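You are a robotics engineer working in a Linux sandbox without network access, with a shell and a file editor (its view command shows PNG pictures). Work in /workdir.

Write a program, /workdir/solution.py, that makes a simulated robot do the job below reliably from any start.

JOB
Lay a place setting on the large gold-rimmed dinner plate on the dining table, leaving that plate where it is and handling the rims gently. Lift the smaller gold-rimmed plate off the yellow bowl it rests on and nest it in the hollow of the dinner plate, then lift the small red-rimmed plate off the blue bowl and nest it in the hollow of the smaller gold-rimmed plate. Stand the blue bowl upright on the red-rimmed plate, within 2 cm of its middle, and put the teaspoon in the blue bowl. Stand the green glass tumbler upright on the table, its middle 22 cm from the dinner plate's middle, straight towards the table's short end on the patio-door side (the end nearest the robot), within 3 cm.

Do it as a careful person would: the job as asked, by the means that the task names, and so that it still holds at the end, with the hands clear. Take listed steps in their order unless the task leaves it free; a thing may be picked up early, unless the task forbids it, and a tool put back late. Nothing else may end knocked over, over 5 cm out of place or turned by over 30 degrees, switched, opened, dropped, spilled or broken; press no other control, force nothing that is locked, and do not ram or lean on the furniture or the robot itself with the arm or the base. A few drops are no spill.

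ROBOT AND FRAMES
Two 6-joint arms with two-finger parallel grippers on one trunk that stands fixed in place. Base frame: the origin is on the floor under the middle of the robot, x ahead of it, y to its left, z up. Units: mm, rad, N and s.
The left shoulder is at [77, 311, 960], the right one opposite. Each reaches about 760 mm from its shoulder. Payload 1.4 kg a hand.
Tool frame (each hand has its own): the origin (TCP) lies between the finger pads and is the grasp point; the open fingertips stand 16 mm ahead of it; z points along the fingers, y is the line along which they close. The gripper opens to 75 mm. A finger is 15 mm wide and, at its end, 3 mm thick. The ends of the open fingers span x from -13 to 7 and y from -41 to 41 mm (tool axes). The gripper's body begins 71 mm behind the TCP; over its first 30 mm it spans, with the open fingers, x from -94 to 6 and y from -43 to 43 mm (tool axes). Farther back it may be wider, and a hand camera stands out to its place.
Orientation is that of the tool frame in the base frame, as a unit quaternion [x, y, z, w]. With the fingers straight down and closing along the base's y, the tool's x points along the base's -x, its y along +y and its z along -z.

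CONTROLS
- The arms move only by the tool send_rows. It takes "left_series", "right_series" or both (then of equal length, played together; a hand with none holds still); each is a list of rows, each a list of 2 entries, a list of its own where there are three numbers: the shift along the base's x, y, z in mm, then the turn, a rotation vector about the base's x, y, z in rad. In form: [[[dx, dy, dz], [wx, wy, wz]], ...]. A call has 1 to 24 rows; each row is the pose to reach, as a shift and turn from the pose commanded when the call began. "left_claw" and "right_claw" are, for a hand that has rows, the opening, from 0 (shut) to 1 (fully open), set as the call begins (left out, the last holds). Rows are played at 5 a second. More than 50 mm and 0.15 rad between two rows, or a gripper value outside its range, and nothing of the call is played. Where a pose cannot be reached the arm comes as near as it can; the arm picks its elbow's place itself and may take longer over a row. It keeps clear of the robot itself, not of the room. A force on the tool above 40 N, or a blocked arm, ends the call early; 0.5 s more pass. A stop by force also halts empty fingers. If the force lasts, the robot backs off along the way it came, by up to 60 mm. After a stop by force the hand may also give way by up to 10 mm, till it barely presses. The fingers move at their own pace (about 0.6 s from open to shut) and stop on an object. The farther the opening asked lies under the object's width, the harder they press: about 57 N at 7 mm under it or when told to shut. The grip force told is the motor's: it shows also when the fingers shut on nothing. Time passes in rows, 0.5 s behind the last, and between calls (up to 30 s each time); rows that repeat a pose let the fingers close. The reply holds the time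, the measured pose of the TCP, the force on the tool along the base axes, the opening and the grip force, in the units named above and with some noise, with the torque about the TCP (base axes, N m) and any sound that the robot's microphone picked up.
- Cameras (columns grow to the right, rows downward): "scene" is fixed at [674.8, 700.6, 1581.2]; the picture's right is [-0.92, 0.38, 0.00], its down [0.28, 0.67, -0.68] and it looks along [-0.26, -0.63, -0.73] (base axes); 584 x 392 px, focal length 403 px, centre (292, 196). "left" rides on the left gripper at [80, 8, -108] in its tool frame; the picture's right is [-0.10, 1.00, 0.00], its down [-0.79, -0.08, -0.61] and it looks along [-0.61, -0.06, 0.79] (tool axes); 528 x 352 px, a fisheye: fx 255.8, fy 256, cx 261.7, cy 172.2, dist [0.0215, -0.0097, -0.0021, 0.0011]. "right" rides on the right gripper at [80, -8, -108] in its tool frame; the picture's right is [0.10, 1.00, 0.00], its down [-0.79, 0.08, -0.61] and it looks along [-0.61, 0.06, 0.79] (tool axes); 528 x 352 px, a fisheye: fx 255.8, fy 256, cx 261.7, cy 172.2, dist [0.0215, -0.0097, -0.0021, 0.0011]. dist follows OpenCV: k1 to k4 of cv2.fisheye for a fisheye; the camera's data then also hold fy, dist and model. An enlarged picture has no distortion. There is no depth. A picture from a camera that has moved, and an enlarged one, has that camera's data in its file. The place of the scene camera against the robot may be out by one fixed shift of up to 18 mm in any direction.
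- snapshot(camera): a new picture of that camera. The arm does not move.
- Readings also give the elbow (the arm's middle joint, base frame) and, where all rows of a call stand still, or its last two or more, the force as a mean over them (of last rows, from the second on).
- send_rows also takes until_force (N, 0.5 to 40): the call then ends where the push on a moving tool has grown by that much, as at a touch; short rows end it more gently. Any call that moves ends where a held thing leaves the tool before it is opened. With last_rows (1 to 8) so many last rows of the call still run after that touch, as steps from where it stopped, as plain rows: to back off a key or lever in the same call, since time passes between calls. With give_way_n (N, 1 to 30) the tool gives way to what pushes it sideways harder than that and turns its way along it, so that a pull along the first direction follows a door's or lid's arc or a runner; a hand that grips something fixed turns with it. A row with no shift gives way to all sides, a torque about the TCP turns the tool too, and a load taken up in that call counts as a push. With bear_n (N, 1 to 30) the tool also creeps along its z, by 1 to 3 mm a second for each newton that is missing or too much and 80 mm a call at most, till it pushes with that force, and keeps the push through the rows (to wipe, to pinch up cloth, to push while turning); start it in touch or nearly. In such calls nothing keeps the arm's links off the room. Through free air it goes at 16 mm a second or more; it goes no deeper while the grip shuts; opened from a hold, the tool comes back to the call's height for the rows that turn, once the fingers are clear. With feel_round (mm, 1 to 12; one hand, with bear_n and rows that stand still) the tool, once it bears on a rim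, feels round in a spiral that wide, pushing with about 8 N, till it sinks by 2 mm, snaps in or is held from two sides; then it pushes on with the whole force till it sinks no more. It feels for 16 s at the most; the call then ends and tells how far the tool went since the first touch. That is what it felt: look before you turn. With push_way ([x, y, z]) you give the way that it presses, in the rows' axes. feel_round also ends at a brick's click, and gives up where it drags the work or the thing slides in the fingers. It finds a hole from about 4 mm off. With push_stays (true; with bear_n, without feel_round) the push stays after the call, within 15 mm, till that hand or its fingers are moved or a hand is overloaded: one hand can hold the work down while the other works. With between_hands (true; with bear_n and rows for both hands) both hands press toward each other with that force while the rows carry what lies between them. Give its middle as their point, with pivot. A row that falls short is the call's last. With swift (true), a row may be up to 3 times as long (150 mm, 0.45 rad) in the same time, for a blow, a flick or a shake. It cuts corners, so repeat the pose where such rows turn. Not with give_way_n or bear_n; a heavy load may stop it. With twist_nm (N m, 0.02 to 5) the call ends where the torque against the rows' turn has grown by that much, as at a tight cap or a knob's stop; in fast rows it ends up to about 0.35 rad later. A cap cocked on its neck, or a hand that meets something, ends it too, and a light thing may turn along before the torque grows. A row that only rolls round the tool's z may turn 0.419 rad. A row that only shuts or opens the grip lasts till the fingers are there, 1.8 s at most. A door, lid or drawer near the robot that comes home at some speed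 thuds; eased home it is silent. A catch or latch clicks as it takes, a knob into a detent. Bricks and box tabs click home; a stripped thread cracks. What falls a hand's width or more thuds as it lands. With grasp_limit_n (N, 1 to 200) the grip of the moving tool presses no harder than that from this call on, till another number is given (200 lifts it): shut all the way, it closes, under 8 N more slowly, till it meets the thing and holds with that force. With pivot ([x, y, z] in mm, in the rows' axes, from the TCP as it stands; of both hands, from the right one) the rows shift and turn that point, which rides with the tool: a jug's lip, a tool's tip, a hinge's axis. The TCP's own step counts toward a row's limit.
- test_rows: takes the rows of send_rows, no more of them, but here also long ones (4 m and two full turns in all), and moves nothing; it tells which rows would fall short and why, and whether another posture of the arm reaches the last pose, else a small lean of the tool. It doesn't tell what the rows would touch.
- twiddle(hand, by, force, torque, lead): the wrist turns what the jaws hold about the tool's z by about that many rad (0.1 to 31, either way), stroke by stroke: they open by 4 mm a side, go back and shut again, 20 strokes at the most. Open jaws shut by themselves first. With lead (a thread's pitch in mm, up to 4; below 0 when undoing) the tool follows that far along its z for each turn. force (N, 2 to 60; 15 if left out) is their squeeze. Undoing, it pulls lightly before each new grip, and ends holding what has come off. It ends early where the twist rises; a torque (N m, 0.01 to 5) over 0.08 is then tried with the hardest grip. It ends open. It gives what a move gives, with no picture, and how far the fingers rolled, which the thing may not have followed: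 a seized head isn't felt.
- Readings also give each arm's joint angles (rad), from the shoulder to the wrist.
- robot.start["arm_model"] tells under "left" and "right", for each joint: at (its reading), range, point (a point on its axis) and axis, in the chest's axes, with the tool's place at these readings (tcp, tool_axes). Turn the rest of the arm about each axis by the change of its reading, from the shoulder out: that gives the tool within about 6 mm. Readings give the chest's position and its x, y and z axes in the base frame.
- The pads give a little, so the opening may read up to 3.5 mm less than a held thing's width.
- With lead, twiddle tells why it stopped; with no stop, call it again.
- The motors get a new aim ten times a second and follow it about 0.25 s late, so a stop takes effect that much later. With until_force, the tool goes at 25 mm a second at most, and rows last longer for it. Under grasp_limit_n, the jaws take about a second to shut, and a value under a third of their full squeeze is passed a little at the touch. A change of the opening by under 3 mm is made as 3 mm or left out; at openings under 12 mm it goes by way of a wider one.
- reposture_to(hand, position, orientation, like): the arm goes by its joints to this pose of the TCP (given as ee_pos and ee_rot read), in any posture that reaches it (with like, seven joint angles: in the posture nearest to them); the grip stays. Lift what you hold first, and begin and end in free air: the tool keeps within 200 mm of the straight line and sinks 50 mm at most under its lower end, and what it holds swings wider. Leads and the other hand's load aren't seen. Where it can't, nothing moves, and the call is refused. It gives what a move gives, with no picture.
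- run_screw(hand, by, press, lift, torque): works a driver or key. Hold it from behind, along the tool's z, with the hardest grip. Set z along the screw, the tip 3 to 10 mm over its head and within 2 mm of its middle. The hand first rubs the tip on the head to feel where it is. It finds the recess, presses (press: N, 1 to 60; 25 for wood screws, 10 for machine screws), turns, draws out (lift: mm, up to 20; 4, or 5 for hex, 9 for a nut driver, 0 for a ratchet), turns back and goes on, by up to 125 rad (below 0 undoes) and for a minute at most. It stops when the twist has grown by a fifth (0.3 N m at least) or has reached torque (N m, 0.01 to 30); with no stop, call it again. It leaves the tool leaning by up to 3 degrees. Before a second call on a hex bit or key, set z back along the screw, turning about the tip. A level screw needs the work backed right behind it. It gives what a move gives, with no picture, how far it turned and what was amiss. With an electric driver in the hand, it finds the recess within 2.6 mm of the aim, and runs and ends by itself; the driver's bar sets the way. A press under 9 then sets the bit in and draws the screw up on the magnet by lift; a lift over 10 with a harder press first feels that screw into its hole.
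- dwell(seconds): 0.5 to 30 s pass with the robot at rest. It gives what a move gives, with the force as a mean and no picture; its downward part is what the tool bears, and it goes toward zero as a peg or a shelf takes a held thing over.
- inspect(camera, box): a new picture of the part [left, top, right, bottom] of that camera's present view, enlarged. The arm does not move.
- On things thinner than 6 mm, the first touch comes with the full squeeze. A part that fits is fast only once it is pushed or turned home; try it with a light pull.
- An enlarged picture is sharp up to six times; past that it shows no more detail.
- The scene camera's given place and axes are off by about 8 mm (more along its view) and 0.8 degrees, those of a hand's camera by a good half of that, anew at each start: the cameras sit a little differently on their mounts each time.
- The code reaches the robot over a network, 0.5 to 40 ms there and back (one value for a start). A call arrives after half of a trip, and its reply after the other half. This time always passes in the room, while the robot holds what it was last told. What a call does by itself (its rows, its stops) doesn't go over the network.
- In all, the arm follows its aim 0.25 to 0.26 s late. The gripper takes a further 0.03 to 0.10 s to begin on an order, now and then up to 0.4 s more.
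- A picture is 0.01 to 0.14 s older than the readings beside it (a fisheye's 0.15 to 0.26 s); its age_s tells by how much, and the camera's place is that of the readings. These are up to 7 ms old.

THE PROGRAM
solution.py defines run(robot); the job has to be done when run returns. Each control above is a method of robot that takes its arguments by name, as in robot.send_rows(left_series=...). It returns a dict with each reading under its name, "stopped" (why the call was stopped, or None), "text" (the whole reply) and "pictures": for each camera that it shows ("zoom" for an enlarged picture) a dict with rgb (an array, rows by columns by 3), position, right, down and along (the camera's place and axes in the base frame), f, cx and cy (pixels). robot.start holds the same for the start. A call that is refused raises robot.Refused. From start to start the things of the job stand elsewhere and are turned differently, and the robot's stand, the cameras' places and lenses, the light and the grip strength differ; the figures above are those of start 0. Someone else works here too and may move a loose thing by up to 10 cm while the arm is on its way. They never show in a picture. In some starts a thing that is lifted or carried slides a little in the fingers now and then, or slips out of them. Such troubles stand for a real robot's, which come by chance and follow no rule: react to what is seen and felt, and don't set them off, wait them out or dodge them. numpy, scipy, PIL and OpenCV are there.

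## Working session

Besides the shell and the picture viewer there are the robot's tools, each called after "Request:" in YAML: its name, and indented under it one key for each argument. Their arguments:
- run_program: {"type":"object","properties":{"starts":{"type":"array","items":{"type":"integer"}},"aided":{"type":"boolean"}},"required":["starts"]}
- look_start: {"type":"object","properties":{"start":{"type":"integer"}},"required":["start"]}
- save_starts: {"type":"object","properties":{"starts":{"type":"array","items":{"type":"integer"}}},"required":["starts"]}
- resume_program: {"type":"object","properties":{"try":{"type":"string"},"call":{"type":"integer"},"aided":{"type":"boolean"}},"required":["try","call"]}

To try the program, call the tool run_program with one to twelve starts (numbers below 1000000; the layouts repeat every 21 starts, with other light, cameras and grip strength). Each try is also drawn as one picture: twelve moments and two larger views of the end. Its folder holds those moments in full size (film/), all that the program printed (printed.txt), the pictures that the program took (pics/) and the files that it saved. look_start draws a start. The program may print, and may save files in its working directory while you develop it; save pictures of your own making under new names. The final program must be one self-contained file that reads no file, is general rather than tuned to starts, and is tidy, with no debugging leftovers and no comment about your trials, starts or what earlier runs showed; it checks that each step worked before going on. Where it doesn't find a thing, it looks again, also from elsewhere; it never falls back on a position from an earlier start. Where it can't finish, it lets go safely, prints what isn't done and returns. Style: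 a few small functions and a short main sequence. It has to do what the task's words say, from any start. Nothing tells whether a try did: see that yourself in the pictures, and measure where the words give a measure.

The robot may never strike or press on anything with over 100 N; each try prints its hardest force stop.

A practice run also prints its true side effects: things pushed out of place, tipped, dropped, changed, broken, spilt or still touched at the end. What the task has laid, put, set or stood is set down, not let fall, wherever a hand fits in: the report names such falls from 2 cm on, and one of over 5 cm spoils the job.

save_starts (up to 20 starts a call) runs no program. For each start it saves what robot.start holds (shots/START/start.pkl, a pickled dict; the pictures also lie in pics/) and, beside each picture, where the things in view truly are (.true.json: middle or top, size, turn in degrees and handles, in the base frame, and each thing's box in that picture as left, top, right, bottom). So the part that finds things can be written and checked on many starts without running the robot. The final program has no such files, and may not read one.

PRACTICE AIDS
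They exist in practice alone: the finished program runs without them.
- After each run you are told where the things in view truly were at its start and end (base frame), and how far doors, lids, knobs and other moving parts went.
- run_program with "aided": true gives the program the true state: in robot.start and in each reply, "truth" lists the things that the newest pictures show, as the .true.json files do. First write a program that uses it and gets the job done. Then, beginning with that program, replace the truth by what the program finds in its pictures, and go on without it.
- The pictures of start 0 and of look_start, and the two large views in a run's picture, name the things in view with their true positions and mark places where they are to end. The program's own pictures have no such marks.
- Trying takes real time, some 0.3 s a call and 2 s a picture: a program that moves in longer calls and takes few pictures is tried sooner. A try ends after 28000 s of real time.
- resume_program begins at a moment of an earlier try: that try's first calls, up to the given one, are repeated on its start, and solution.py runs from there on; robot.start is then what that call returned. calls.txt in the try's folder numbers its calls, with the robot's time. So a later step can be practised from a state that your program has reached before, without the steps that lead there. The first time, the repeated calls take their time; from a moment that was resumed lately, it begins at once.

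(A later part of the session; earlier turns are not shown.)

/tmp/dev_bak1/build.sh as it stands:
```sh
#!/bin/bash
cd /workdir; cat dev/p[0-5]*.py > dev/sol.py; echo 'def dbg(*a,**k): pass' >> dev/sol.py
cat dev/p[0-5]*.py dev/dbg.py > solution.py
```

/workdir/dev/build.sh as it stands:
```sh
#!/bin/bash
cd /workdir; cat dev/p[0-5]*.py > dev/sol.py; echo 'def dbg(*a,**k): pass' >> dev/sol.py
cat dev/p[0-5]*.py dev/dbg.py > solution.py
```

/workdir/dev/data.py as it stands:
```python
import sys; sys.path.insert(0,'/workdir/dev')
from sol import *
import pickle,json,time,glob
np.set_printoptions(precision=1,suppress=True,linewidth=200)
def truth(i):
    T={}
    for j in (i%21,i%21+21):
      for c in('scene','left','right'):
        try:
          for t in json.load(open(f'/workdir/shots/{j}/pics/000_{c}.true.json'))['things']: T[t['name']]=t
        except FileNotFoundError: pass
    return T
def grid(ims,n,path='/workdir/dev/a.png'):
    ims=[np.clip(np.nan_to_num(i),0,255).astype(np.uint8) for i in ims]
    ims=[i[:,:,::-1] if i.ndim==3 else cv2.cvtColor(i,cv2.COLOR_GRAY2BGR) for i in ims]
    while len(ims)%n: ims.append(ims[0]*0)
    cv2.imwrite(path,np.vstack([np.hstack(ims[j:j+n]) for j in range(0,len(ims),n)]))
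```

```bash
cd /workdir && cat dev/p3_hand.py dev/p4_table.py
```

```text
# ---------------------------------------------------------------- moving

class Chain:
    """Kinematics of one arm: a swivel, three joints that bend in its plane, a sideways joint and a roll."""

    def __init__(self, start, side):
        model = {key: np.array(value, float) for key, value in start["arm_model"][side].items()}
        base, shoulder, _, elbow, wrist, sideways, rolling = model["point"] + start["chest position"]
        tool = Pose(model["tcp"] + start["chest position"], model["tool_axes"].T)
        knuckle = rolling + tool.axis * ((sideways - rolling) @ tool.axis)
        self.base, self.shoulder = np.r_[base[:2], shoulder[2]], apart(base, shoulder)
        self.knuckle = tool.inverse()(knuckle)
        self.links = np.linalg.norm([elbow - shoulder, wrist - elbow, knuckle - wrist], axis=1)
        self.limits = model["range"][[0, 1, 3, 4, 5, 6]].T
        self.limits[:, 2] += np.arccos(unit(elbow - shoulder) @ unit(wrist - elbow)) - model["at"][3]
        self.limits[:, 4] -= np.pi / 2

    def forward(self, joints):
        """The tool's pose, and points along the forearm and the wrist."""
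        swivel, leans = turn(joints[0] * UP), np.cumsum(joints[1:4])
        links = self.links[:, None] * np.column_stack([np.sin(leans), np.zeros(3), np.cos(leans)])
        elbow, wrist, knuckle = self.base + (np.cumsum(links, axis=0) + [self.shoulder, 0, 0]) @ swivel.T
        bent = swivel @ turn([0, leans[2], 0])
        rot = bent @ turn([joints[4], 0, 0]) @ turn(joints[5] * UP)
        return Pose(knuckle - rot @ self.knuckle, rot), np.vstack([np.linspace(elbow, wrist, 5), knuckle - 68 * bent[:, 0]])

    def inverse(self, pose):
        """The joint angles for a pose, whether within their limits or not."""
        x, y, z = pose(self.knuckle) - self.base
        swivel = np.arctan2(y, x)
        rot = turn(-swivel * UP) @ pose.rot
        lean = np.arctan2(rot[0, 2], rot[2, 2]) % (2 * np.pi)
        upper, fore, last = self.links
        out, up = np.hypot(x, y) - self.shoulder - last * np.sin(lean), z - last * np.cos(lean)
        elbow = np.arccos(np.clip((out ** 2 + up ** 2 - upper ** 2 - fore ** 2) / (2 * upper * fore), -1, 1))
        shoulder = np.arctan2(out, up) - np.arctan2(fore * np.sin(elbow), upper + fore * np.cos(elbow))
        return np.array([swivel, shoulder, elbow, lean - shoulder - elbow,
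                         -np.arcsin(np.clip(rot[1, 2], -1, 1)), np.arctan2(rot[1, 0], rot[1, 1])])

    def slack(self, joints):
        """Degrees left till a joint is at its end or the arm is stretched."""
        return np.degrees(min(*(joints - self.limits[0]), *(self.limits[1] - joints), joints[2] - 0.2))


class Hand:
    """One arm. Its pose is the reading plus the errors that its pictures of known things reveal."""

    def __init__(self, robot, side):
        self.robot, self.side, self.outward = robot, side, 1 if side == "left" else -1
        self.chain = Chain(robot.start, side)
        self.errors = np.zeros(9)  # a shift, then an angle for each joint
        self.doubt = FIRST_DOUBT.copy()
        self.strain, self.sag = np.zeros((2, 6))  # how far the aim leads each joint, against friction and a load
        self.read(robot.start)
        self.aim, self.sighted_at, self.shut, self.parked = self.reading, self.joints, False, False
        self.mount = self.reading.inverse() @ View(robot.start["pictures"][side]).camera

    def read(self, reply):
        self.reading = Pose(reply[f"{self.side}_ee_pos"], Rotation.from_quat(reply[f"{self.side}_ee_rot"]).as_matrix())
        self.joints = self.chain.inverse(self.reading)
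        self.width = reply[f"{self.side}_gripper_width"]
        self.force = np.array(reply[f"{self.side}_wrist_force"])

    @property
    def pose(self):
        return self.pose_with(self.errors)

    @property
    def holding(self):
        return self.shut and self.width > 0.8

    def pose_with(self, errors):
        return self.chain.forward(self.joints + errors[3:])[0].moved(errors[:3])

    def joints_for(self, pose):
        return self.chain.inverse(pose.moved(-self.errors[:3])) - self.errors[3:]

    def look(self):
        return View(self.robot.snapshot(camera=self.side)["pictures"][self.side], self.pose @ self.mount)

    def learn(self, sighting, true):
        """Updates the errors, as a Kalman filter, from where the hand's camera saw a thing; False if far from true."""
        def miss_with(errors):
            seen = self.pose_with(errors) @ self.pose.inverse() @ sighting.pose
            return np.r_[true.pos - seen.pos, np.cross(seen.axis, true.axis)[:2]]

        self.doubt += min(1, np.abs(self.joints - self.sighted_at).sum()) * np.diag([1, 1, 1] + [0.007] * 6) ** 2
        self.sighted_at, miss = self.joints, miss_with(self.errors)
        effect = np.array([miss - miss_with(self.errors + step) for step in 1e-4 * np.eye(9)]).T / 1e-4
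        noise = 3 * sighting.doubt / sighting.seen ** 4 + np.diag([0.7, 0.7, 0.7, 0.005, 0.005]) ** 2
        weight = np.linalg.inv(effect @ self.doubt @ effect.T + noise)
        dbg('learn', self.side, 'miss', miss[:3], np.degrees(miss[3:]), 'seen', sighting.seen, 'sd', np.sqrt(np.diag(noise))[:3], 'chi', miss @ weight @ miss, level=2)
        if miss @ weight @ miss > 25:
            self.doubt += FIRST_DOUBT / 8
            return False
        gain = self.doubt @ effect.T @ weight
        self.errors += gain @ miss
        self.doubt -= gain @ effect @ self.doubt
        dbg('errors', self.errors[:3], np.degrees(self.errors[3:]), level=3)
        return True

    def balls(self, joints, opening):
        """Balls (x, y, z, radius) that cover the fingers, and others that cover the rest of hand and forearm."""
        fingers = [(x, side * (opening / 2 + thick - 3), z, 3) for side in (-1, 1)
                   for z, thick, back in FINGER_CUTS for x in (4, back / 2, back)]
        body = [(x, y, -77, 10) for x in (-86, -44, -2) for y in (-38, 0, 38)]
        body += [(-44, 0, z, 31) for z in (-105, -140, -175)] + [(-85, 0, -100, 18), (20, 0, -112, 8), (50, 0, -114, 8)]
        body += [(87, 8 * self.outward, -117, 22)]
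        tool, arm = self.chain.forward(joints + self.errors[3:])
        tool = tool.moved(self.errors[:3])
        fingers, body = (np.c_[tool(part[:, :3]), part[:, 3]] for part in (np.array(fingers), np.array(body)))
        return fingers, np.vstack([body, np.c_[arm + self.errors[:3], np.full(len(arm), 45)]])

    def follow(self, path, opening=None, **options):
        """Plays a path of joint angles, one row each, leaning into each joint's friction."""
        if opening is not None:
            options[f"{self.side}_claw"], self.shut = opening / FULL_OPENING, opening == 0
        aims, self.parked = [self.aim], False
        for last, joints in zip([self.joints, *path], path):
            self.strain = np.clip(self.strain + 3 * (joints - last), -FRICTION, FRICTION)
            aim = self.chain.forward(np.clip(joints + self.strain + self.sag, *self.chain.limits))[0]
            aims += [aims[-1].towards(aim, part) for part in np.linspace(0, 1, 2 + int(aims[-1].distance(aim) / 36))[1:]]
        for batch in np.array_split(aims[1:], (len(aims) + 22) // 24):
            options[f"{self.side}_series"] = np.array([self.aim.step_to(aim) for aim in batch]).tolist()
            reply = self.robot.send_rows(**options)
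            self.read(reply)
            self.aim = batch[-1]
            if reply["stopped"] or "out of reach" in reply["text"]:
                self.sag *= self.holding
                self.aim = self.chain.forward(self.joints + self.sag)[0]
                if reply["stopped"]:
                    raise Setback(reply["stopped"])
                return

    def swing(self, joints, **options):
        """Moves the empty hand by its joints, which keeps every pose on the way within reach."""
        rows = np.abs(joints - self.joints) @ [14, 14, 10, 7, 7, 7]
        self.follow([self.joints + part * (joints - self.joints) for part in eased(rows)], **options)
        settled = self.chain.forward(self.joints + self.strain)[0]
        if self.aim.distance(settled) > 10:
            dbg('ANCHOR', self.aim.step_to(settled))
            self.aim = settled

    def swivel(self, degrees):
        self.swing(np.r_[np.radians(degrees) * self.outward, self.joints[1:]])

    def glide(self, goal, pace=20, **options):
        """Moves straight towards a pose, at about pace mm a row."""
        start = self.pose
        self.follow([self.joints_for(start.towards(goal, part)) for part in eased(start.distance(goal) / pace)], **options)
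        dbg('go', self.pose.step_to(goal)[0], np.degrees(self.pose.step_to(goal)[1]), self.force, self.width, level=3)

    def go(self, goal, within=3, **options):
        """Glides to a pose, then makes up for what the soft joints leave over."""
        for _ in range(4):
            self.glide(goal, **options)
            shift, vector = self.pose.step_to(goal)
            miss = np.hypot(np.linalg.norm(shift), 80 * np.linalg.norm(vector))
            if miss > min(within, 3):
                self.sag = np.clip(self.sag + 0.8 * (self.joints_for(goal) - self.joints), -MOST_SAG, MOST_SAG)
            if miss < within:
                return

    def land(self, goal):
        """Brings a load down on something at a known height, which takes over half of its weight."""
        self.go(goal.moved(4 * UP), within=2.5, pace=4)
        self.sag /= 2
        self.glide(goal.moved(-UP), pace=2)

    def sink(self, most):
        """Goes down in small steps, at most so far, till something holds the hand up."""
        start = self.pose
        for depth in range(5, int(most) + 1, 5):
            self.glide(start.moved(-depth * UP))
            lag = self.pose.pos[2] - (start.pos[2] - depth)
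            if lag > STICKING or (lag > 3 and self.force[2] > 10):
                return

    def grip(self, opening, **options):
        self.sag = np.zeros(6)
        self.follow([self.joints] * 4, opening, **options)


def eased(rows):
    """The parts of a way at which about so many rows end, setting off and arriving softly."""
    time = np.linspace(0, 1, 3 + int(rows))[1:]
    return time - 0.06 * np.sin(2 * np.pi * time)


# ---------------------------------------------------------------- the table and what is on it

class Table:
    """Keeps track of the things, in the frame of the levelled scene camera, and moves the hands between them."""

    def __init__(self, robot):
        self.robot = robot
        self.hands = Hand(robot, "left"), Hand(robot, "right")
        self.scene = View(robot.start["pictures"]["scene"])
        self.where, self.doubt, self.empty_bowl = {}, 45, None
        self.missed = []  # poses of the tool in which it did not get hold of a thing

    def view(self, place, reach):
        """A picture of the scene camera, enlarged around a place."""
        spots = self.scene.pixels(place + np.vstack([circle(reach, height, 16) for height in (-10, 90)]))
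        size = np.array(self.scene.rgb.shape[1::-1])
        low = np.clip(spots.min(0), 0, size - 40)
        box = [int(v) for v in (*low, *np.clip(spots.max(0), low + 40, size))]
        return View(self.robot.inspect(camera="scene", box=box)["pictures"]["zoom"], self.scene.camera)

    def spot(self, thing, around, reach):
        """The scene camera's best match for a thing within reach of a pose, judged by a close look."""
        found = find(self.view(around.pos, thing.radius + reach), thing, around, reach, self.doubt)
        return self.spot(thing, found.pose, 25) if reach > 50 and found.seen > 0.55 * thing.enough else found

    def note(self, thing, found):
        """Takes a good enough sighting as the thing's pose. A covered plate keeps the pose it was clearly seen in."""
        if found.seen < thing.enough:
            return False
        last = self.where.get(thing)
        if not (last and thing in PLATES and found.seen < 0.8 and apart(found.pose.pos, last.pos) < 22):
            self.where[thing] = found.pose
        return True

    def nearby(self, thing):
        """Looks for a thing where it was, then around there; tells whether it shows."""
        return thing in self.where and any(self.note(thing, self.spot(thing, self.where[thing], r)) for r in (25, 130))

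    def glance(self, thing):
        """Looks for a thing with the scene camera, if need be all over the table; tells whether it shows."""
        return self.nearby(thing) or any(self.note(thing, self.spot(thing, *area)) for area in AREAS)

    def locate(self, thing):
        """Finds a thing, if need be with the arms out of the way or with their own cameras."""
        if not (self.glance(thing) or (self.park(*self.hands) and self.glance(thing))):
            found = any(self.bears_out(thing, hint) for hint in self.hints(thing))
            self.park(*self.hands)
            if not found:
                raise Setback(f"the {thing.name} is nowhere to be seen")
        return self.where[thing]

    def hints(self, thing):
        """Poses in which a thing shows faintly: to the scene camera, then to the hands' cameras from their lookouts."""
        yield from (found.pose for found in (self.spot(thing, *area) for area in AREAS) if found.seen > 0.82 * thing.enough)
        for hand in self.hands:
            for lookout in lookouts(hand):
                found = find(self.look_from(hand, lookout), thing, Pose([*lookout.pos[:2] + [80, 0], TABLE]), 300, 25)
                if found.seen > 0.62 * thing.enough:
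                    yield found.pose

    def bears_out(self, thing, hint):
        """Takes a close look at a hint with the nearer hand's camera; notes the thing if it is there."""
        hand = self.hands[int(hint.pos[1] < 0)]
        over = [Pose(hint.pos + [-back, 0, 140 + thing.height], attitude(0, 94 - back / 5)) for back in (30, 100, 170)]
        over = next((pose for pose in over if self.risk(hand, pose, FULL_OPENING, []) < 30), None)
        found = find(self.look_from(hand, over), thing, hint, 30, 25) if over else Sighting()
        if found.seen > CLEAR:
            self.where[thing] = found.pose
        return found.seen > CLEAR

    def look_from(self, hand, pose):
        self.park(*set(self.hands) - {hand})
        self.travel(hand, pose)
        return hand.look()

    def look_over(self):
        """Brings up to date where the things are that an arm could knock over."""
        self.glance(GLASS)
        for plate, bowl in ((DESSERT, YELLOW), (SIDE, BOWL)):
            if self.raised(plate):
                self.glance(plate)
            if self.raised(plate):
                self.where[bowl] = Pose([*self.where[plate].pos[:2], TABLE])
            else:
                self.glance(bowl)

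    def look_into_bowl(self):
        bowl = self.locate(BOWL)
        return bowl_mouth(self.view(bowl.pos, 100), bowl)

    def raised(self, plate):
        return plate in self.where and self.where[plate].pos[2] > TABLE + 45

    def sight(self, hand, thing, view=None, enough=CLEAR):
        """Corrects the hand's pose by a thing of known place; tells whether its camera saw the thing there."""
        view, true = view or hand.look(), self.where[thing]
        view.camera = hand.pose @ hand.mount
        reach = 15 + 0.2 * np.linalg.norm(true.pos - view.camera.pos)
        found = find(view, thing, true, reach, reach)
        return found.seen > enough and hand.learn(found, true)

    def survey(self):
        """Levels the scene camera on the dinner plate, finds the things, and sets up the hands' cameras."""
        for hand in self.hands:
            hand.glide(hand.pose.moved([-20, 0, 80]))
            self.park(hand)
        dinner = self.locate(DINNER)
        level = Pose([*dinner.pos[:2], TABLE], turn_between(dinner.axis, UP)) @ Pose(-dinner.pos)
        self.scene.camera, self.doubt = level @ self.scene.camera, 15
        self.where = {DINNER: level @ dinner,
                      PLATTER: find_platter([self.view(dinner.pos, 700), View(self.robot.start["pictures"]["left"])])}
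        dbg('platter', self.where[PLATTER])
        for plate in (DESSERT, SIDE):
            self.glance(plate)
        for hand, plate in zip(self.hands, (DESSERT, SIDE)):
            self.set_up(hand, (plate, DINNER))
            self.park(hand)
        self.locate(GLASS)

    def set_up(self, hand, plates):
        """Finds how the hand's camera sits and how the arm errs, from several pictures of fingers and plates."""
        given, greys, sighted = hand.mount, [], 0
        for lookout in lookouts(hand):
            self.travel(hand, lookout)
            view = hand.look()
            greys.append(view.rgb.mean(2))
            view.camera = given
            mount, seen = find_mount(view, np.mean(greys, axis=0))
            dbg('mount', hand.side, (given.inverse() @ mount).pos, seen)
            if seen > 0.7:
                hand.mount = mount
                sighted += sum(self.sight(hand, plate, view, 0.72) for plate in plates if self.glance(plate))
            if seen > 0.85 and min(sighted, len(greys)) > 1:
                return

    def gaps(self, balls, spare=()):
        """How far the balls stay from each thing, leaving out the spare ones."""
        gaps = []
        for thing, pose in self.where.items():
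            if thing not in spare and thing is not SPOON:
                out = np.linalg.norm(balls[:, :2] - pose.pos[:2], axis=1) - thing.radius
                over = balls[:, 2] - pose.pos[2] - thing.height - thing.radius * np.hypot(*pose.axis[:2])
                if thing is BOWL and SPOON in spare:
                    out = np.abs(out - 17) - 20  # hollow, with its wall thickened outwards
                outside = np.hypot(np.maximum(out, 0), np.maximum(over, 0)) + np.minimum(np.maximum(out, over), 0)
                gaps.append(np.min(outside - balls[:, 3]))
        return gaps

    def risk(self, hand, pose, opening, near):
        """The cost of a pose of the hand: 0 with room all round, BARRED and more if out of reach or in collision.

        The fingers may come close to the near things; the first of these is the one to be held.
        """
        joints = hand.joints_for(pose)
        slack = hand.chain.slack(joints)
        if slack < 0:
            return BARRED - slack
        fingers, body = hand.balls(joints, opening)
        beam = np.maximum(body[:, 0] - hand.errors[0] - BEAM_FRONT, body[:, 2] - BEAM_TOP) - body[:, 3]
        cloth = body[:, 2] - body[:, 3] - TABLE
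        other_arm = hand.outward * body[:, 1] - body[:, 3] + 260
        limits = [beam.min(), 3 * cloth.min(), other_arm.min(), 2 * slack]
        return crowding(self.gaps(fingers, near) + self.gaps(body, near[:1]) + limits)

    def travel(self, hand, goal):
        """Takes the open hand to about a pose, rising over what is in the way."""
        def route(height):
            poses = [Pose([*p.pos[:2], height], p.rot) for p in (hand.pose, goal) if p.pos[2] < height - 15] + [goal]
            return [np.clip(hand.joints_for(p), *(hand.chain.limits + [[0.03], [-0.03]])) for p in poses]

        def crowded(stops):
            way = np.vstack([np.linspace(a, b, 12)[1:] for a, b in zip([hand.joints] + stops, stops)])
            balls = np.vstack([part for joints in way for part in hand.balls(joints, FULL_OPENING)])
            return crowding(self.gaps(balls) + [np.min(balls[:, 2] - balls[:, 3]) - TABLE])

        if hand.outward * hand.joints[0] > np.pi / 2:
            hand.swivel(15)
        routes = [route(TABLE + height) for height in (0, 140, 190, 240, 290)]
        hand.sag = np.zeros(6)
        for stop in min(enumerate(routes), key=lambda r: 2 * r[0] + crowded(r[1]))[1]:
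            hand.swing(stop, opening=FULL_OPENING)

    def park(self, *hands):
        """Takes hands out of the way, and out of the scene camera's view; tells whether any had to move."""
        away = [hand for hand in hands if not hand.parked]
        for hand in away:
            self.travel(hand, Pose([230, 350 * hand.outward, TABLE + 230], attitude(15 * hand.outward, 85)))
            if self.scene.camera.pos[0] < 620:
                hand.swivel(110)
            hand.parked = True
        return bool(away)


def crowding(gaps):
    gaps = np.array(gaps)
    return np.sum(np.maximum(30 - gaps, 0) ** 2 / 15 + BARRED * (gaps < 0))


def lookouts(hand):
    """Poses from which a hand's camera overlooks its side of the table."""
    return [Pose([x, y * hand.outward, TABLE + z], attitude(heading * hand.outward, pitch)) for x, y, z, heading, pitch in
            ((330, 230, 230, -25, 88), (380, 130, 210, -25, 72), (260, 130, 220, -20, 95), (300, 330, 230, 0, 92))]
```

```bash
cd /workdir && cat dev/p5_task.py dev/dbg.py
```

```text
# ---------------------------------------------------------------- planning

# start and rest: the thing's poses where it is taken and let go. grip: the tool's pose in the thing's axes.
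Plan = namedtuple("Plan", "cost hand start grip rest height", defaults=[None] * 5)


def hold(tip, rot):
    """The pose of the tool that has its fingertips at this point."""
    return Pose(tip - rot @ TIP, rot)


def pitched(pose, pitch, about):
    """The tool's pose turned about a point till the fingers point so many degrees below level."""
    return pose.turned_about(about, unit(np.cross(UP, pose.axis)) * np.radians(pitch + 90 - tilt_of(pose.axis)))


def all_round(pose, step=10):
    return [pose @ Pose(rot=turn(np.radians(heading) * UP)) for heading in range(0, 360, step)]


def rim_grips(dish, slope, depth, inset=1):
    """Grips that pinch a wall of this slope."""
    tip = np.array([inset - dish.radius, 0, dish.height - 2]) + (depth - 1) * attitude(0, slope)[:, 2]
    return [(hold(tip, attitude(0, slope, roll)) @ Pose([4, 0, 0]), 0) for roll in (-90, 90)]


def grips_for(table, thing):
    """Grips for a thing, each with a cost."""
    if thing is GLASS:
        return [(Pose([0, 0, 58], attitude(0, pitch)), abs(pitch - 70) / 5) for pitch in range(40, 101, 10)]
    if thing is SPOON:
        return [(hold([14, 0, abs(pitch - 90) / 9], turn(np.radians([lean, 0, 0])) @ attitude(heading, pitch)),
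                 (pitch - 90) ** 2 / 80 + 1.5 * abs(lean))
                for heading in (0, 180) for pitch in range(50, 121, 10) for lean in (0, -14, 14)]
    if thing is BOWL:
        return rim_grips(BOWL, 72, 20, inset=4)
    if table.raised(thing):
        return rim_grips(thing, RIM_SLOPE, 26 if thing is DESSERT else 15)
    under = [Pose([17 - thing.radius, 0, 3], attitude(0, pitch, roll)) for pitch in (22, 27, 32) for roll in (-90, 90)]
    return [(hold(p.pos + STEPS[thing].opening / 2 * np.abs(p.rot[:, 1]), p.rot), tilt_of(p.axis) - 112) for p in under]


def headroom(table, plate, tool):
    """How far the fingers, opened for a plate, stay above the table and the larger plates."""
    points = tool([(x, side * (STEPS[plate].opening / 2 + thick), z) for side in (-1, 1)
                   for z, thick, back in FINGER_CUTS for x in (4, back)])
    ground = np.full(len(points), TABLE)
    for larger in PLATES[:PLATES.index(plate)]:
        out = np.linalg.norm((points - table.where[larger].pos)[:, :2], axis=1) / larger.radius
        ground = np.maximum(ground, table.where[larger].pos[2] + np.interp(out, [0.6, 1, 1.3], [FLOOR, larger.height, -FLOOR]))
    return np.min(points[:, 2] - ground)


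def skimming(table, plate, tool, gap):
    """The tool's pose, raised if need be to leave a gap under the fingers."""
    return tool.moved(max(0, gap - headroom(table, plate, tool)) * UP)


def run_in(table, thing, grasp):
    """The pose from which the hand takes a last look, and the one from which it slides onto the thing."""
    if thing in PLATES and table.raised(thing):
        return grasp.backed(45).moved(65 * UP), grasp.backed(38)
    if thing in PLATES:
        return grasp.backed(45).moved(65 * UP), skimming(table, thing, grasp.moved(-28 * grasp.heading), 10)
    ahead = {BOWL: 38, SPOON: 22, GLASS: 65}[thing]
    return grasp.backed(ahead + 25), grasp.backed(ahead)


def rests_for(thing, place):
    """Poses, each with a cost, in which the thing may be let go at a place."""
    stances = [(Pose(), 0)]
    if thing is BOWL:  # at arm's length it touches down on the near edge of its foot
        stances = [(Pose([lean / 2, 0, 0.6 * lean], turn(np.radians([0, -lean, 0]))), lean ** 2 / 3) for lean in (0, 8, 16)]
    if thing is SPOON:  # head first, the handle over the rim
        heads = [Pose([out, 0.3 * roll, max(up, abs(roll) / 8)], Rotation.from_euler("xy", [roll, slope], True).as_matrix())
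                 for roll in (0, -20, 20, -40, 40) for slope, out, up in ((39, 21, 0), (30, 25, 12), (20, 32, 26))]
        stances = [(head @ Pose([-60, 0, 0]), head.pos[2] ** 2 / 4) for head in heads]
    return [(pose @ stance, cost) for stance, cost in stances for pose in all_round(Pose(place))]


def landing(thing, rest, grip):
    """The tool's pose as the thing touches down. A plate lands far side first, which keeps the hand off the table."""
    tool = rest @ grip
    return pitched(tool, 25, rest.pos + 0.6 * thing.radius * tool.heading) if thing in PLATES else tool


def at_height(pose, height):
    return Pose([*pose.pos[:2], height], pose.rot)


def aloft(thing, pose, grip, height):
    """The tool's pose with the thing held at a height over a pose. A plate leans back into the fingers."""
    tool = at_height(pose, height) @ grip
    return pitched(tool, CARRY_PITCH, tool(TIP)).moved(-8 * UP) if thing in PLATES else tool


def carry_cost(table, hand, thing, grip, start, rest, height):
    """The risk of carrying a thing at a height from above one pose to above another."""
    if thing is SPOON:
        outline = np.linspace([-60, 0, 0], [60, 0, 0], 5)
    else:
        outline = np.vstack([circle(thing.radius, 0.8 * thing.height, 16), circle(0.7 * thing.radius, 0, 12)])
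    way = [aloft(thing, start.towards(rest, part), grip, height) for part in np.linspace(0, 1, 9)]
    balls = np.vstack([np.c_[(tool @ grip.inverse())(outline), np.zeros(len(outline))] for tool in way])
    leverage = max(np.cos(hand.joints_for(tool)[4]) for tool in way) * (thing is DESSERT)
    return crowding(table.gaps(balls, [thing])) + max(table.risk(hand, tool, 5, [thing]) for tool in way) + 40 * leverage ** 4


def plan_carry(table, hand, thing, place, holds):
    """The best of the holds (cost, pose of the thing, grip), with a rest at the place and a low, safe way there."""
    near, pairs, rests = [thing] if thing is GLASS else [thing, *PLATES], [], {}
    for cost, start, grip in holds:
        if grip not in rests:
            rests[grip] = [(extra + table.risk(hand, landing(thing, rest, grip), STEPS[thing].opening, near), rest)
                           for rest, extra in rests_for(thing, place)]
        pairs += [(cost + more + 3 * np.linalg.norm(start.step_to(rest)[1]), start, grip, rest)
                  for more, rest in rests[grip] if more < BARRED]
    best = Plan(BARRED)
    for cost, start, grip, rest in sorted(pairs, key=lambda pair: pair[0])[:40]:
        for rise in (30, 50, 70, 90, 110):
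            if cost + rise / 10 < best.cost:
                height = max(start.pos[2], rest.pos[2]) + rise
                more = rise / 10 + carry_cost(table, hand, thing, grip, start, rest, height)
                best = min(best, Plan(cost + more, hand, start, grip, rest, height), key=lambda plan: plan.cost)
    return best


def plan_move(table, thing, place):
    """Chooses the hand, the grip and the way to take a thing from where it is to a place."""
    pose, plans = table.where[thing], []
    near = [thing, {DESSERT: YELLOW, SIDE: BOWL}.get(thing)] if table.raised(thing) else [thing, *PLATES]
    starts = [pose] if thing is SPOON else all_round(pose)
    for hand in table.hands:
        holds, crossing = [], max(0, -hand.outward * pose.pos[1]) / 30
        for (grip, cost), start in itertools.product(grips_for(table, thing), starts):
            poses = start @ grip, *run_in(table, thing, start @ grip)
            cost += 60 * sum(poses[0].distance(missed) < 30 for missed in table.missed)
            if thing in PLATES:
                cost += np.interp(headroom(table, thing, poses[0]), [-3.1, -3, 0], [BARRED, 40, 0])
            holds.append((cost + crossing + max(table.risk(hand, p, STEPS[thing].opening, near) for p in poses), start, grip))
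        plans.append(plan_carry(table, hand, thing, place, [h for h in holds if h[0] < BARRED]))
    best = min(plans, key=lambda plan: plan.cost)
    if best.cost >= BARRED:
        raise Setback(f"there is no room to move the {thing.name}")
    return best


# ---------------------------------------------------------------- taking and setting down

def tr(table, tag, thing, hand):  # DBG
    key = {DESSERT: 'dessert', SIDE: 'side', BOWL: 'blue', SPOON: 'spoon', GLASS: 'tumbler'}[thing]  # DBG
    t = [np.int64([*t['centre'], t['tilt'], t['yaw']]) for t in table.robot.snapshot(camera='scene')['truth'] if key in t['name']] if 'truth' in table.robot.start else ''  # DBG
    dbg(tag, key, *t, 'tip', hand.pose(TIP), 'pitch', tilt_of(hand.pose.axis) - 90, 'w', hand.width, 'F', hand.force)  # DBG


def place_for(table, thing):
    step = STEPS[thing]
    return table.where[step.base].pos + step.offset


def approach(table, thing):
    """Brings an open hand right before the thing, starting anew if the thing is moved meanwhile; gives the plan."""
    heights = itertools.cycle((0, 30, 60))
    for _ in range(5):
        table.look_over()
        table.nearby(STEPS[thing].base)
        table.locate(thing)
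        if thing is SPOON:
            table.empty_bowl = table.look_into_bowl()
        plan = plan_move(table, thing, place_for(table, thing))
        hand, (viewpoint, before) = plan.hand, run_in(table, thing, plan.start @ plan.grip)
        dbg('PLAN', thing.name, hand.side, plan.cost, [(round(np.degrees(np.arctan2(q.axis[1], q.axis[0]))), round(tilt_of(q.axis) - 90)) for q in (plan.start @ plan.grip, plan.rest @ plan.grip)], plan.height)
        for height in itertools.islice(heights, 3):
            table.travel(hand, viewpoint.moved(height * UP))
            seen = table.sight(hand, thing)
            there = seen or stays(table, thing, hidden=False)
            if seen or not there:
                break
        if there:
            hand.go(before, within=2, opening=STEPS[thing].opening)
            if stays(table, thing, hidden=True):
                return plan
            hand.glide(viewpoint)
        table.park(hand)
    raise Setback(f"the {thing.name} is not where it was seen")


def stays(table, thing, hidden):
    """Whether the scene camera sees a thing still where it was; hidden is the answer if it does not see it at all."""
    last = table.where[thing]
    return apart(table.where[thing].pos, last.pos) < 8 if table.nearby(thing) else hidden


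def take(table, thing, plan):
    hand, grasp = plan.hand, plan.start @ plan.grip
    if thing is SPOON:
        hand.go(grasp.moved(9 * UP), within=2, pace=6)
        hand.sink(35)
        hand.glide(hand.pose.moved(-5 * UP), pace=2, opening=0, grasp_limit_n=GENTLE)
    elif thing in PLATES and not table.raised(thing):
        for back in (22, 0):
            hand.glide(skimming(table, thing, grasp.moved(-back * grasp.heading), 0), pace=4)
    else:
        hand.glide(grasp, pace=6)
        if np.linalg.norm(hand.pose.pos - grasp.pos) > 8:
            raise Setback(f"the fingers did not get round the {thing.name}")
    tr(table, 'at', thing, hand)  # DBG
    for squeeze in (GENTLE, STEPS[thing].squeeze):
        hand.grip(0, grasp_limit_n=squeeze)
    tr(table, 'shut', thing, hand)  # DBG
    check_hold(hand, thing)
    if thing in PLATES and hand.width > 7.5:
        raise Setback(f"the fingers hold more than the {thing.name}")


def check_hold(hand, thing):
    if not hand.holding:
        raise Setback(f"the {thing.name} is not in the fingers")


def as_held(table, thing, plan):
    """The plan with the grip as it has become, seen by the scene camera where that is possible."""
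    check_hold(plan.hand, thing)
    expected = plan.hand.pose @ plan.grip.inverse()
    found = table.spot(thing, expected, 45) if thing.ring else Sighting()
    if found.seen < thing.enough:
        return plan
    seen = Pose(found.pose.pos, turn_between(expected.axis, found.pose.axis) @ expected.rot)
    dbg('held', expected, seen, 'tip', seen.inverse()(plan.hand.pose(TIP)) + [thing.radius, 0, -thing.height])
    return plan._replace(grip=seen.inverse() @ plan.hand.pose)


def carry(table, thing, plan):
    """Lifts the gripped thing and brings it over its place, following that if it is moved; gives the last plan."""
    hand, base = plan.hand, STEPS[thing].base
    hand.go(aloft(thing, plan.start, plan.grip, plan.height), within=8, pace=12)
    tr(table, 'lift', thing, hand)  # DBG
    for _ in range(3):
        plan = as_held(table, thing, plan)
        if aloft(thing, plan.start, plan.grip, plan.height).pos[2] > hand.pose.pos[2] + 12:
            hand.go(aloft(thing, plan.start, plan.grip, plan.height), within=8, pace=12)
        hand.go(aloft(thing, plan.rest, plan.grip, plan.height), within=35 if thing in PLATES else 6)
        tr(table, 'over', thing, hand)  # DBG
        if stays(table, base, hidden=True):
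            return plan
        holds = [(0, at_height(plan.rest, plan.height - 30), plan.grip)]
        plan = plan_carry(table, hand, thing, place_for(table, thing), holds)
        if plan.cost >= BARRED:
            break
    raise Setback(f"the {base.name} has been moved")


def lower(table, thing, plan):
    """Brings the thing down till it hovers just over its rest; gives the plan as it then stands."""
    plan = as_held(table, thing, plan)
    if thing is SPOON:
        table.sight(plan.hand, BOWL)
    plan.hand.go(landing(thing, plan.rest, plan.grip).moved((16 if thing in PLATES else 24) * UP), pace=12)
    tr(table, 'low', thing, plan.hand)  # DBG
    return as_held(table, thing, plan)


def lay_plate(table, plate, plan):
    """Lands the plate's far side, lowers the near side on the opened finger, and draws the finger out."""
    hand = plan.hand
    hand.land(landing(plate, plan.rest, plan.grip))
    tr(table, 'touch', plate, hand)  # DBG
    hand.grip(13)
    ahead = hand.pose.heading
    flat = pitched(plan.rest @ plan.grip, 29, plan.rest.pos - plate.radius * ahead + (plate.height - 2) * UP)
    hand.glide(flat.moved(2 * UP), pace=3)
    tr(table, 'flat', plate, hand)  # DBG
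    hand.glide(hand.pose.moved(-34 * ahead + 10 * UP), pace=4)
    tr(table, 'out', plate, hand)  # DBG
    hand.glide(hand.pose.moved(-10 * ahead + 60 * UP))


def set_down(table, thing, plan):
    """Lowers the bowl, the spoon or the tumbler onto its rest and lets go."""
    hand = plan.hand
    if thing is GLASS:
        hand.sink(60)
    else:
        hand.land(plan.rest @ plan.grip)
    tr(table, 'touch', thing, hand)  # DBG
    hand.grip(STEPS[thing].opening)
    hand.glide(hand.pose.backed(55).moved(35 * UP), pace=8)
    tr(table, 'out', thing, hand)  # DBG


def let_go(table):
    """Sets down whatever a hand still holds, right where it is, and takes the hands away."""
    for hand in 3 * table.hands:
        with suppress(Setback):
            if hand.holding:
                hand.sink(hand.pose.pos[2] - TABLE + STICKING)
            if hand.shut:
                hand.grip(min(hand.width + 20, FULL_OPENING))
            if hand.pose.pos[2] < TABLE + 160:
                hand.glide(hand.pose.backed(40), pace=8)
                hand.glide(hand.pose.moved(60 * UP))
            table.park(hand)


# ---------------------------------------------------------------- the job

def in_place(table, thing, within):
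    """Looks whether a thing is where the job wants it."""
    if thing is SPOON:
        return table.empty_bowl is not None and changed_area(table.empty_bowl, table.look_into_bowl()) > 350
    pose = table.locate(thing)
    table.nearby(STEPS[thing].base)
    place = place_for(table, thing)
    dbg('RESULT', thing.name, pose.pos - place, tilt_of(pose.axis))
    return apart(pose.pos, place) < within and abs(pose.pos[2] - place[2]) < 8 and tilt_of(pose.axis) < 4


def put_in_place(table, thing):
    """Moves a thing to its place, anew if it falls on the way or ends up askew; tells whether it got there."""
    for within in (16, 18, 20, 24, 28):
        in_the_air = False
        try:
            plan = approach(table, thing)
            table.missed.append(plan.start @ plan.grip)
            take(table, thing, plan)
            table.missed.pop()
            in_the_air = True
            plan = lower(table, thing, carry(table, thing, plan))
            in_the_air = False
            (lay_plate if thing in PLATES else set_down)(table, thing, plan)
            table.where[thing] = plan.rest if thing is not SPOON else table.where[thing]
            table.park(plan.hand)
        except Setback as setback:
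            print(f"Setback with the {thing.name}: {setback}")
            dbg('SETBACK', setback)
            let_go(table)
        if in_the_air and thing is not SPOON:
            del table.where[thing]
        elif in_place(table, thing, within):
            return True
    return False


def run(robot):
    table, done = Table(robot), [DINNER]
    try:
        table.survey()
        for thing, step in STEPS.items():
            if step.base in done and put_in_place(table, thing):
                done.append(thing)
        done = [thing for thing in done if thing in PLATES or in_place(table, thing, 18) or put_in_place(table, thing)]
    except (Setback, robot.Refused) as setback:
        print(f"Giving up: {setback}")
        let_go(table)
    undone = [thing.name for thing in STEPS if thing not in done]
    print(f"Not in place: {', '.join(undone)}." if undone else "The place is laid.")
np.set_printoptions(precision=1, suppress=True, linewidth=200)
_lines = []
def dbg(*a, level=1):
    def f(x):
        if isinstance(x, Pose): return '%s/%s' % (x.pos, np.degrees(np.arcsin(np.clip(x.axis[:2], -1, 1))))
        if isinstance(x, (float, np.floating)): return '%.2f' % x
        return str(x)
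    _lines.append('%3d %s%s' % (len(_log), '    ' * (level - 1), ' '.join(map(f, a))))
_log = []
_run = run
def run(robot):
    import pickle
    log = _log; log.append(('start', {}, robot.start))
    class Proxy:
        start, Refused = robot.start, robot.Refused
        def __getattr__(self, name):
            def call(**kw):
                r = getattr(robot, name)(**kw); log.append((name, kw, r))
                extra = [l for l in r['text'].split('\n') if name == 'send_rows' and not l.startswith(('clock', 'left_', 'right_', 'chest', 'left joints', 'right joints', 'stops so far'))]
                if extra or r['stopped']: dbg('!!', r['stopped'], extra)
                return r
            return call
    try:
        _run(Proxy())
    finally:
        pickle.dump(log, open('log.pkl', 'wb')); open('dbg.txt', 'w').write('\n'.join(_lines) + '\n')
```

```bash
cd /workdir && bash dev/build.sh && cd dev && cat t31.py && cat d.sh && (time timeout 550 python t31.py 'range(42)' | tail -30)
```

```text
# spoon plans on the real layouts, with the spoon moved at random (i>=21)
from data import *
class Fake:
    start=pickle.load(open(f'/workdir/shots/0/start.pkl','rb'))
def layout(i):
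    T=truth(i); c=lambda k:[t for n,t in T.items() if k in n][0]; P=lambda k,z=770:np.r_[c(k)['centre'][:2],z]
    g=np.random.default_rng(i); Y=P('dessert'); D=P('dinner')
    W={YELLOW:Y,PLATTER:Y+[-10,430,0],DINNER:D,DESSERT:D+4.3*UP,SIDE:D+8.6*UP,BOWL:D+11*UP,GLASS:P('tumbler')}
    while 1:
        a=g.uniform(0,6.283); s=P('spoon')+(i>20)*g.uniform(60,100)*np.array([np.cos(a),np.sin(a),0]); R=turn(np.radians(c('spoon')['yaw']+(i>20)*g.uniform(-12,12))*UP)
        pts=Pose(s,R)(np.linspace([-68,0,0],[68,0,0],9))
        if i<21 or all(min(apart(p,D)-140,apart(p,Y)-75,apart(p,W[GLASS])-40,apart(p,W[PLATTER])-275,p[0]-Y[0]+280)>0 for p in pts): break
    W={t:Pose(p) for t,p in W.items()}; W[SPOON]=Pose(s,R); return W
def one(i):
    tb=Table(Fake); tb.where=layout(i); place=place_for(tb,SPOON)
    try: p=plan_move(tb,SPOON,place); return f'{i}:{int(p.cost)}{p.hand.side[0]}'
    except Setback: return f'{i}:NONE{tb.where[SPOON].pos[:2]}'
if __name__=='__main__':
    import multiprocessing as mp
    with mp.Pool() as P: print(*P.map(one,eval(sys.argv[1])))
#!/bin/bash
# d.sh run from to [level]
awk -v a=${2:-0} -v b=${3:-9999} '$1>=a && $1<=b' /workdir/runs/$1/dbg.txt | { case ${4:-1} in 1) grep -v '^....    ';; l) grep -v '^....    [ f]';; 2) grep -v '^....        ';; *) cat;; esac; } | tr -s ' ' | cut -c1-190
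0:83l 1:37l 2:50l 3:27l 4:47r 5:22l 6:19l 7:50l 8:55l 9:33l 10:37r 11:21l 12:52l 13:37l 14:43l 15:50l 16:16l 17:68l 18:18l 19:38l 20:88l 21:64r 22:53l 23:73l 24:30l 25:72r 26:17l 27:16l 28:57l 29:43l 30:26l 31:42l 32:41l 33:48l 34:38l 35:42l 36:38l 37:21l 38:43l 39:24l 40:26l 41:81r
real	1m54.322s
user	3m9.240s
sys	0m0.325s
```

Request:
run_program:
  starts: [137,146,122,125,141,142,143,144]

```text
start 137: the program ran to its end; ended at 286 s after 203 calls; force stops 0; side effects: none; picture: runs/025_start137/film.png
truly, at the start (base frame, mm): gold rimmed dessert plate middle [480.0, 270.0, 859.0], turned -180.0 degrees; gold rimmed dinner plate middle [465.0, -24.0, 781.0], turned 180.0 degrees; holiday side plate middle [480.0, -259.0, 834.0], turned -180.0 degrees; blue cereal bowl middle [480.0, -260.0, 802.0], turned -180.0 degrees; green juice tumbler middle [273.0, -225.0, 813.0], turned -106.0 degrees; teaspoon middle [285.0, 280.0, 773.0], turned -97.0 degrees; yellow latte bowl middle [480.0, 270.0, 810.0], turned -180.0 degrees; red ceramic tree middle [780.0, 300.0, 880.0], turned -180.0 degrees; pewter centerpiece dish middle [470.0, 700.0, 810.0], turned -180.0 degrees
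truly, at the end (base frame, mm): gold rimmed dessert plate middle [464.0, -21.0, 782.0], turned 149.0 degrees; gold rimmed dinner plate middle [465.0, -24.0, 781.0], turned -180.0 degrees; holiday side plate middle [465.0, -23.0, 785.0], turned -168.0 degrees; blue cereal bowl middle [465.0, -21.0, 813.0], turned -180.0 degrees; green juice tumbler middle [466.0, -240.0, 813.0], turned -107.0 degrees; teaspoon middle [486.0, -20.0, 820.0], turned -173.0 degrees; yellow latte bowl middle [480.0, 270.0, 810.0], turned 180.0 degrees; pewter centerpiece dish middle [470.0, 700.0, 810.0], turned -180.0 degrees
The place is laid.

start 146: the program ran to its end; ended at 482 s after 323 calls; force stops 0; side effects: none; picture: runs/025_start146/film.png
truly, at the start (base frame, mm): gold rimmed dessert plate middle [580.0, 220.0, 859.0], turned -180.0 degrees; gold rimmed dinner plate middle [604.0, -78.0, 781.0], turned 180.0 degrees; holiday side plate middle [580.0, -309.0, 834.0], turned -180.0 degrees; blue cereal bowl middle [580.0, -310.0, 802.0], turned -180.0 degrees; green juice tumbler middle [331.0, -292.0, 813.0], turned 136.0 degrees; teaspoon middle [425.0, 205.0, 773.0], turned 64.0 degrees; yellow latte bowl middle [580.0, 220.0, 810.0], turned -180.0 degrees; pewter centerpiece dish middle [570.0, 650.0, 810.0], turned -180.0 degrees
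truly, at the end (base frame, mm): gold rimmed dessert plate middle [604.0, -76.0, 782.0], turned 158.0 degrees; gold rimmed dinner plate middle [604.0, -78.0, 781.0], turned 180.0 degrees; holiday side plate middle [606.0, -78.0, 785.0], turned 154.0 degrees; blue cereal bowl middle [600.0, -74.0, 813.0], turned -176.0 degrees; green juice tumbler middle [603.0, -298.0, 813.0], turned 133.0 degrees; teaspoon middle [605.0, -98.0, 821.0], turned 74.0 degrees; yellow latte bowl middle [580.0, 220.0, 810.0], turned 180.0 degrees
Setback with the teaspoon: the teaspoon is not in the fingers
The place is laid.

start 122: the program ran to its end; ended at 380 s after 254 calls; force stops 0; side effects: none; picture: runs/025_start122/film.png
truly, at the start (base frame, mm): gold rimmed dessert plate middle [530.0, 270.0, 859.0], turned -180.0 degrees; gold rimmed dinner plate middle [528.0, 20.0, 781.0], turned 180.0 degrees; holiday side plate middle [530.0, -259.0, 834.0], turned -180.0 degrees; blue cereal bowl middle [530.0, -260.0, 802.0], turned -180.0 degrees; green juice tumbler middle [334.0, -201.0, 813.0], turned -100.0 degrees; teaspoon middle [333.0, 272.0, 773.0], turned -1.0 degrees; yellow latte bowl middle [530.0, 270.0, 810.0], turned -180.0 degrees; pewter centerpiece dish middle [520.0, 700.0, 810.0], turned -180.0 degrees; red ceramic tree middle [830.0, 300.0, 880.0], turned -180.0 degrees
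truly, at the end (base frame, mm): gold rimmed dessert plate middle [527.0, 23.0, 782.0], turned 160.0 degrees; gold rimmed dinner plate middle [528.0, 20.0, 781.0], turned 180.0 degrees; holiday side plate middle [528.0, 19.0, 785.0], turned 173.0 degrees; blue cereal bowl middle [526.0, 19.0, 813.0], turned -178.0 degrees; green juice tumbler middle [532.0, -199.0, 813.0], turned -101.0 degrees; teaspoon middle [510.0, -4.0, 822.0], turned 50.0 degrees; yellow latte bowl middle [530.0, 270.0, 810.0], turned 180.0 degrees
The place is laid.

start 125: the program ran to its end; ended at 514 s after 369 calls; force stops 0; side effects: none; picture: runs/025_start125/film.png
truly, at the start (base frame, mm): gold rimmed dessert plate middle [580.0, 220.0, 859.0], turned -180.0 degrees; gold rimmed dinner plate middle [604.0, -78.0, 781.0], turned 180.0 degrees; holiday side plate middle [580.0, -309.0, 834.0], turned -180.0 degrees; blue cereal bowl middle [580.0, -310.0, 802.0], turned -180.0 degrees; green juice tumbler middle [331.0, -292.0, 813.0], turned 136.0 degrees; teaspoon middle [425.0, 205.0, 773.0], turned 64.0 degrees; yellow latte bowl middle [580.0, 220.0, 810.0], turned -180.0 degrees; pewter centerpiece dish middle [570.0, 650.0, 810.0], turned -180.0 degrees
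truly, at the end (base frame, mm): gold rimmed dessert plate middle [603.0, -75.0, 782.0], turned 158.0 degrees; gold rimmed dinner plate middle [604.0, -78.0, 781.0], turned 180.0 degrees; holiday side plate middle [604.0, -75.0, 785.0], turned 161.0 degrees; blue cereal bowl middle [597.0, -73.0, 813.0], turned -179.0 degrees; green juice tumbler middle [603.0, -298.0, 813.0], turned 135.0 degrees; teaspoon middle [596.0, -95.0, 821.0], turned 65.0 degrees
Setback with the teaspoon: the teaspoon is not in the fingers
Setback with the teaspoon: the teaspoon is not in the fingers
The place is laid.

start 141: the program ran to its end; ended at 336 s after 245 calls; force stops 0; side effects: none; picture: runs/025_start141/film.png
truly, at the start (base frame, mm): gold rimmed dessert plate middle [480.0, 320.0, 859.0], turned -180.0 degrees; gold rimmed dinner plate middle [444.0, 98.0, 781.0], turned 180.0 degrees; holiday side plate middle [480.0, -209.0, 834.0], turned -180.0 degrees; blue cereal bowl middle [480.0, -210.0, 802.0], turned -180.0 degrees; green juice tumbler middle [311.0, -164.0, 813.0], turned 99.0 degrees; teaspoon middle [314.0, 296.0, 773.0], turned 34.0 degrees; pewter centerpiece dish middle [470.0, 750.0, 810.0], turned -180.0 degrees; yellow latte bowl middle [480.0, 320.0, 810.0], turned -180.0 degrees
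truly, at the end (base frame, mm): gold rimmed dessert plate middle [443.0, 100.0, 782.0], turned 159.0 degrees; gold rimmed dinner plate middle [444.0, 98.0, 781.0], turned -180.0 degrees; holiday side plate middle [444.0, 99.0, 785.0], turned -177.0 degrees; blue cereal bowl middle [445.0, 97.0, 813.0], turned -175.0 degrees; green juice tumbler middle [441.0, -120.0, 813.0], turned 99.0 degrees; teaspoon middle [440.0, 77.0, 821.0], turned 80.0 degrees; yellow latte bowl middle [480.0, 320.0, 810.0], turned 180.0 degrees
Setback with the teaspoon: the teaspoon is not in the fingers
The place is laid.

start 142: the program ran to its end; ended at 310 s after 220 calls; force stops 0; side effects: none; picture: runs/025_start142/film.png
truly, at the start (base frame, mm): gold rimmed dessert plate middle [480.0, 270.0, 859.0], turned -180.0 degrees; gold rimmed dinner plate middle [520.0, 19.0, 781.0], turned 180.0 degrees; holiday side plate middle [480.0, -259.0, 834.0], turned -180.0 degrees; blue cereal bowl middle [480.0, -260.0, 802.0], turned -180.0 degrees; green juice tumbler middle [251.0, -88.0, 813.0], turned 100.0 degrees; teaspoon middle [313.0, 228.0, 773.0], turned -85.0 degrees; pewter centerpiece dish middle [470.0, 700.0, 810.0], turned -180.0 degrees; yellow latte bowl middle [480.0, 270.0, 810.0], turned -180.0 degrees
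truly, at the end (base frame, mm): gold rimmed dessert plate middle [520.0, 20.0, 782.0], turned 148.0 degrees; gold rimmed dinner plate middle [520.0, 19.0, 781.0], turned -180.0 degrees; holiday side plate middle [521.0, 21.0, 785.0], turned -179.0 degrees; blue cereal bowl middle [523.0, 21.0, 813.0], turned -173.0 degrees; green juice tumbler middle [524.0, -195.0, 813.0], turned 99.0 degrees; teaspoon middle [544.0, 25.0, 820.0], turned -170.0 degrees; yellow latte bowl middle [480.0, 270.0, 810.0], turned -180.0 degrees
The place is laid.

start 143: the program ran to its end; ended at 381 s after 235 calls; force stops 0; side effects: none; picture: runs/025_start143/film.png
truly, at the start (base frame, mm): gold rimmed dessert plate middle [530.0, 270.0, 859.0], turned -180.0 degrees; gold rimmed dinner plate middle [528.0, 20.0, 781.0], turned 180.0 degrees; holiday side plate middle [530.0, -259.0, 834.0], turned -180.0 degrees; blue cereal bowl middle [530.0, -260.0, 802.0], turned -180.0 degrees; green juice tumbler middle [334.0, -201.0, 813.0], turned -100.0 degrees; teaspoon middle [333.0, 272.0, 773.0], turned -1.0 degrees; yellow latte bowl middle [530.0, 270.0, 810.0], turned -180.0 degrees; pewter centerpiece dish middle [520.0, 700.0, 810.0], turned -180.0 degrees; red ceramic tree middle [830.0, 300.0, 880.0], turned -180.0 degrees
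truly, at the end (base frame, mm): gold rimmed dessert plate middle [526.0, 21.0, 782.0], turned 160.0 degrees; gold rimmed dinner plate middle [528.0, 20.0, 781.0], turned 180.0 degrees; holiday side plate middle [527.0, 22.0, 785.0], turned 172.0 degrees; blue cereal bowl middle [528.0, 21.0, 813.0], turned -176.0 degrees; green juice tumbler middle [529.0, -198.0, 813.0], turned -99.0 degrees; teaspoon middle [515.0, 1.0, 821.0], turned 52.0 degrees
The place is laid.

start 144: the program ran to its end; ended at 291 s after 208 calls; force stops 0; side effects: none; picture: runs/025_start144/film.png
truly, at the start (base frame, mm): gold rimmed dessert plate middle [530.0, 270.0, 859.0], turned -180.0 degrees; gold rimmed dinner plate middle [522.0, 11.0, 781.0], turned 180.0 degrees; holiday side plate middle [530.0, -259.0, 834.0], turned -180.0 degrees; blue cereal bowl middle [530.0, -260.0, 802.0], turned -180.0 degrees; green juice tumbler middle [273.0, -254.0, 813.0], turned -97.0 degrees; teaspoon middle [301.0, 287.0, 773.0], turned -78.0 degrees; yellow latte bowl middle [530.0, 270.0, 810.0], turned -180.0 degrees; pewter centerpiece dish middle [520.0, 700.0, 810.0], turned -180.0 degrees; red ceramic tree middle [830.0, 300.0, 880.0], turned -180.0 degrees
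truly, at the end (base frame, mm): gold rimmed dessert plate middle [519.0, 13.0, 782.0], turned 159.0 degrees; gold rimmed dinner plate middle [522.0, 11.0, 781.0], turned -180.0 degrees; holiday side plate middle [520.0, 14.0, 785.0], turned 172.0 degrees; blue cereal bowl middle [518.0, 11.0, 813.0], turned -178.0 degrees; green juice tumbler middle [523.0, -205.0, 813.0], turned -96.0 degrees; teaspoon middle [539.0, 13.0, 820.0], turned -171.0 degrees; yellow latte bowl middle [530.0, 270.0, 810.0], turned 180.0 degrees
The place is laid.
```

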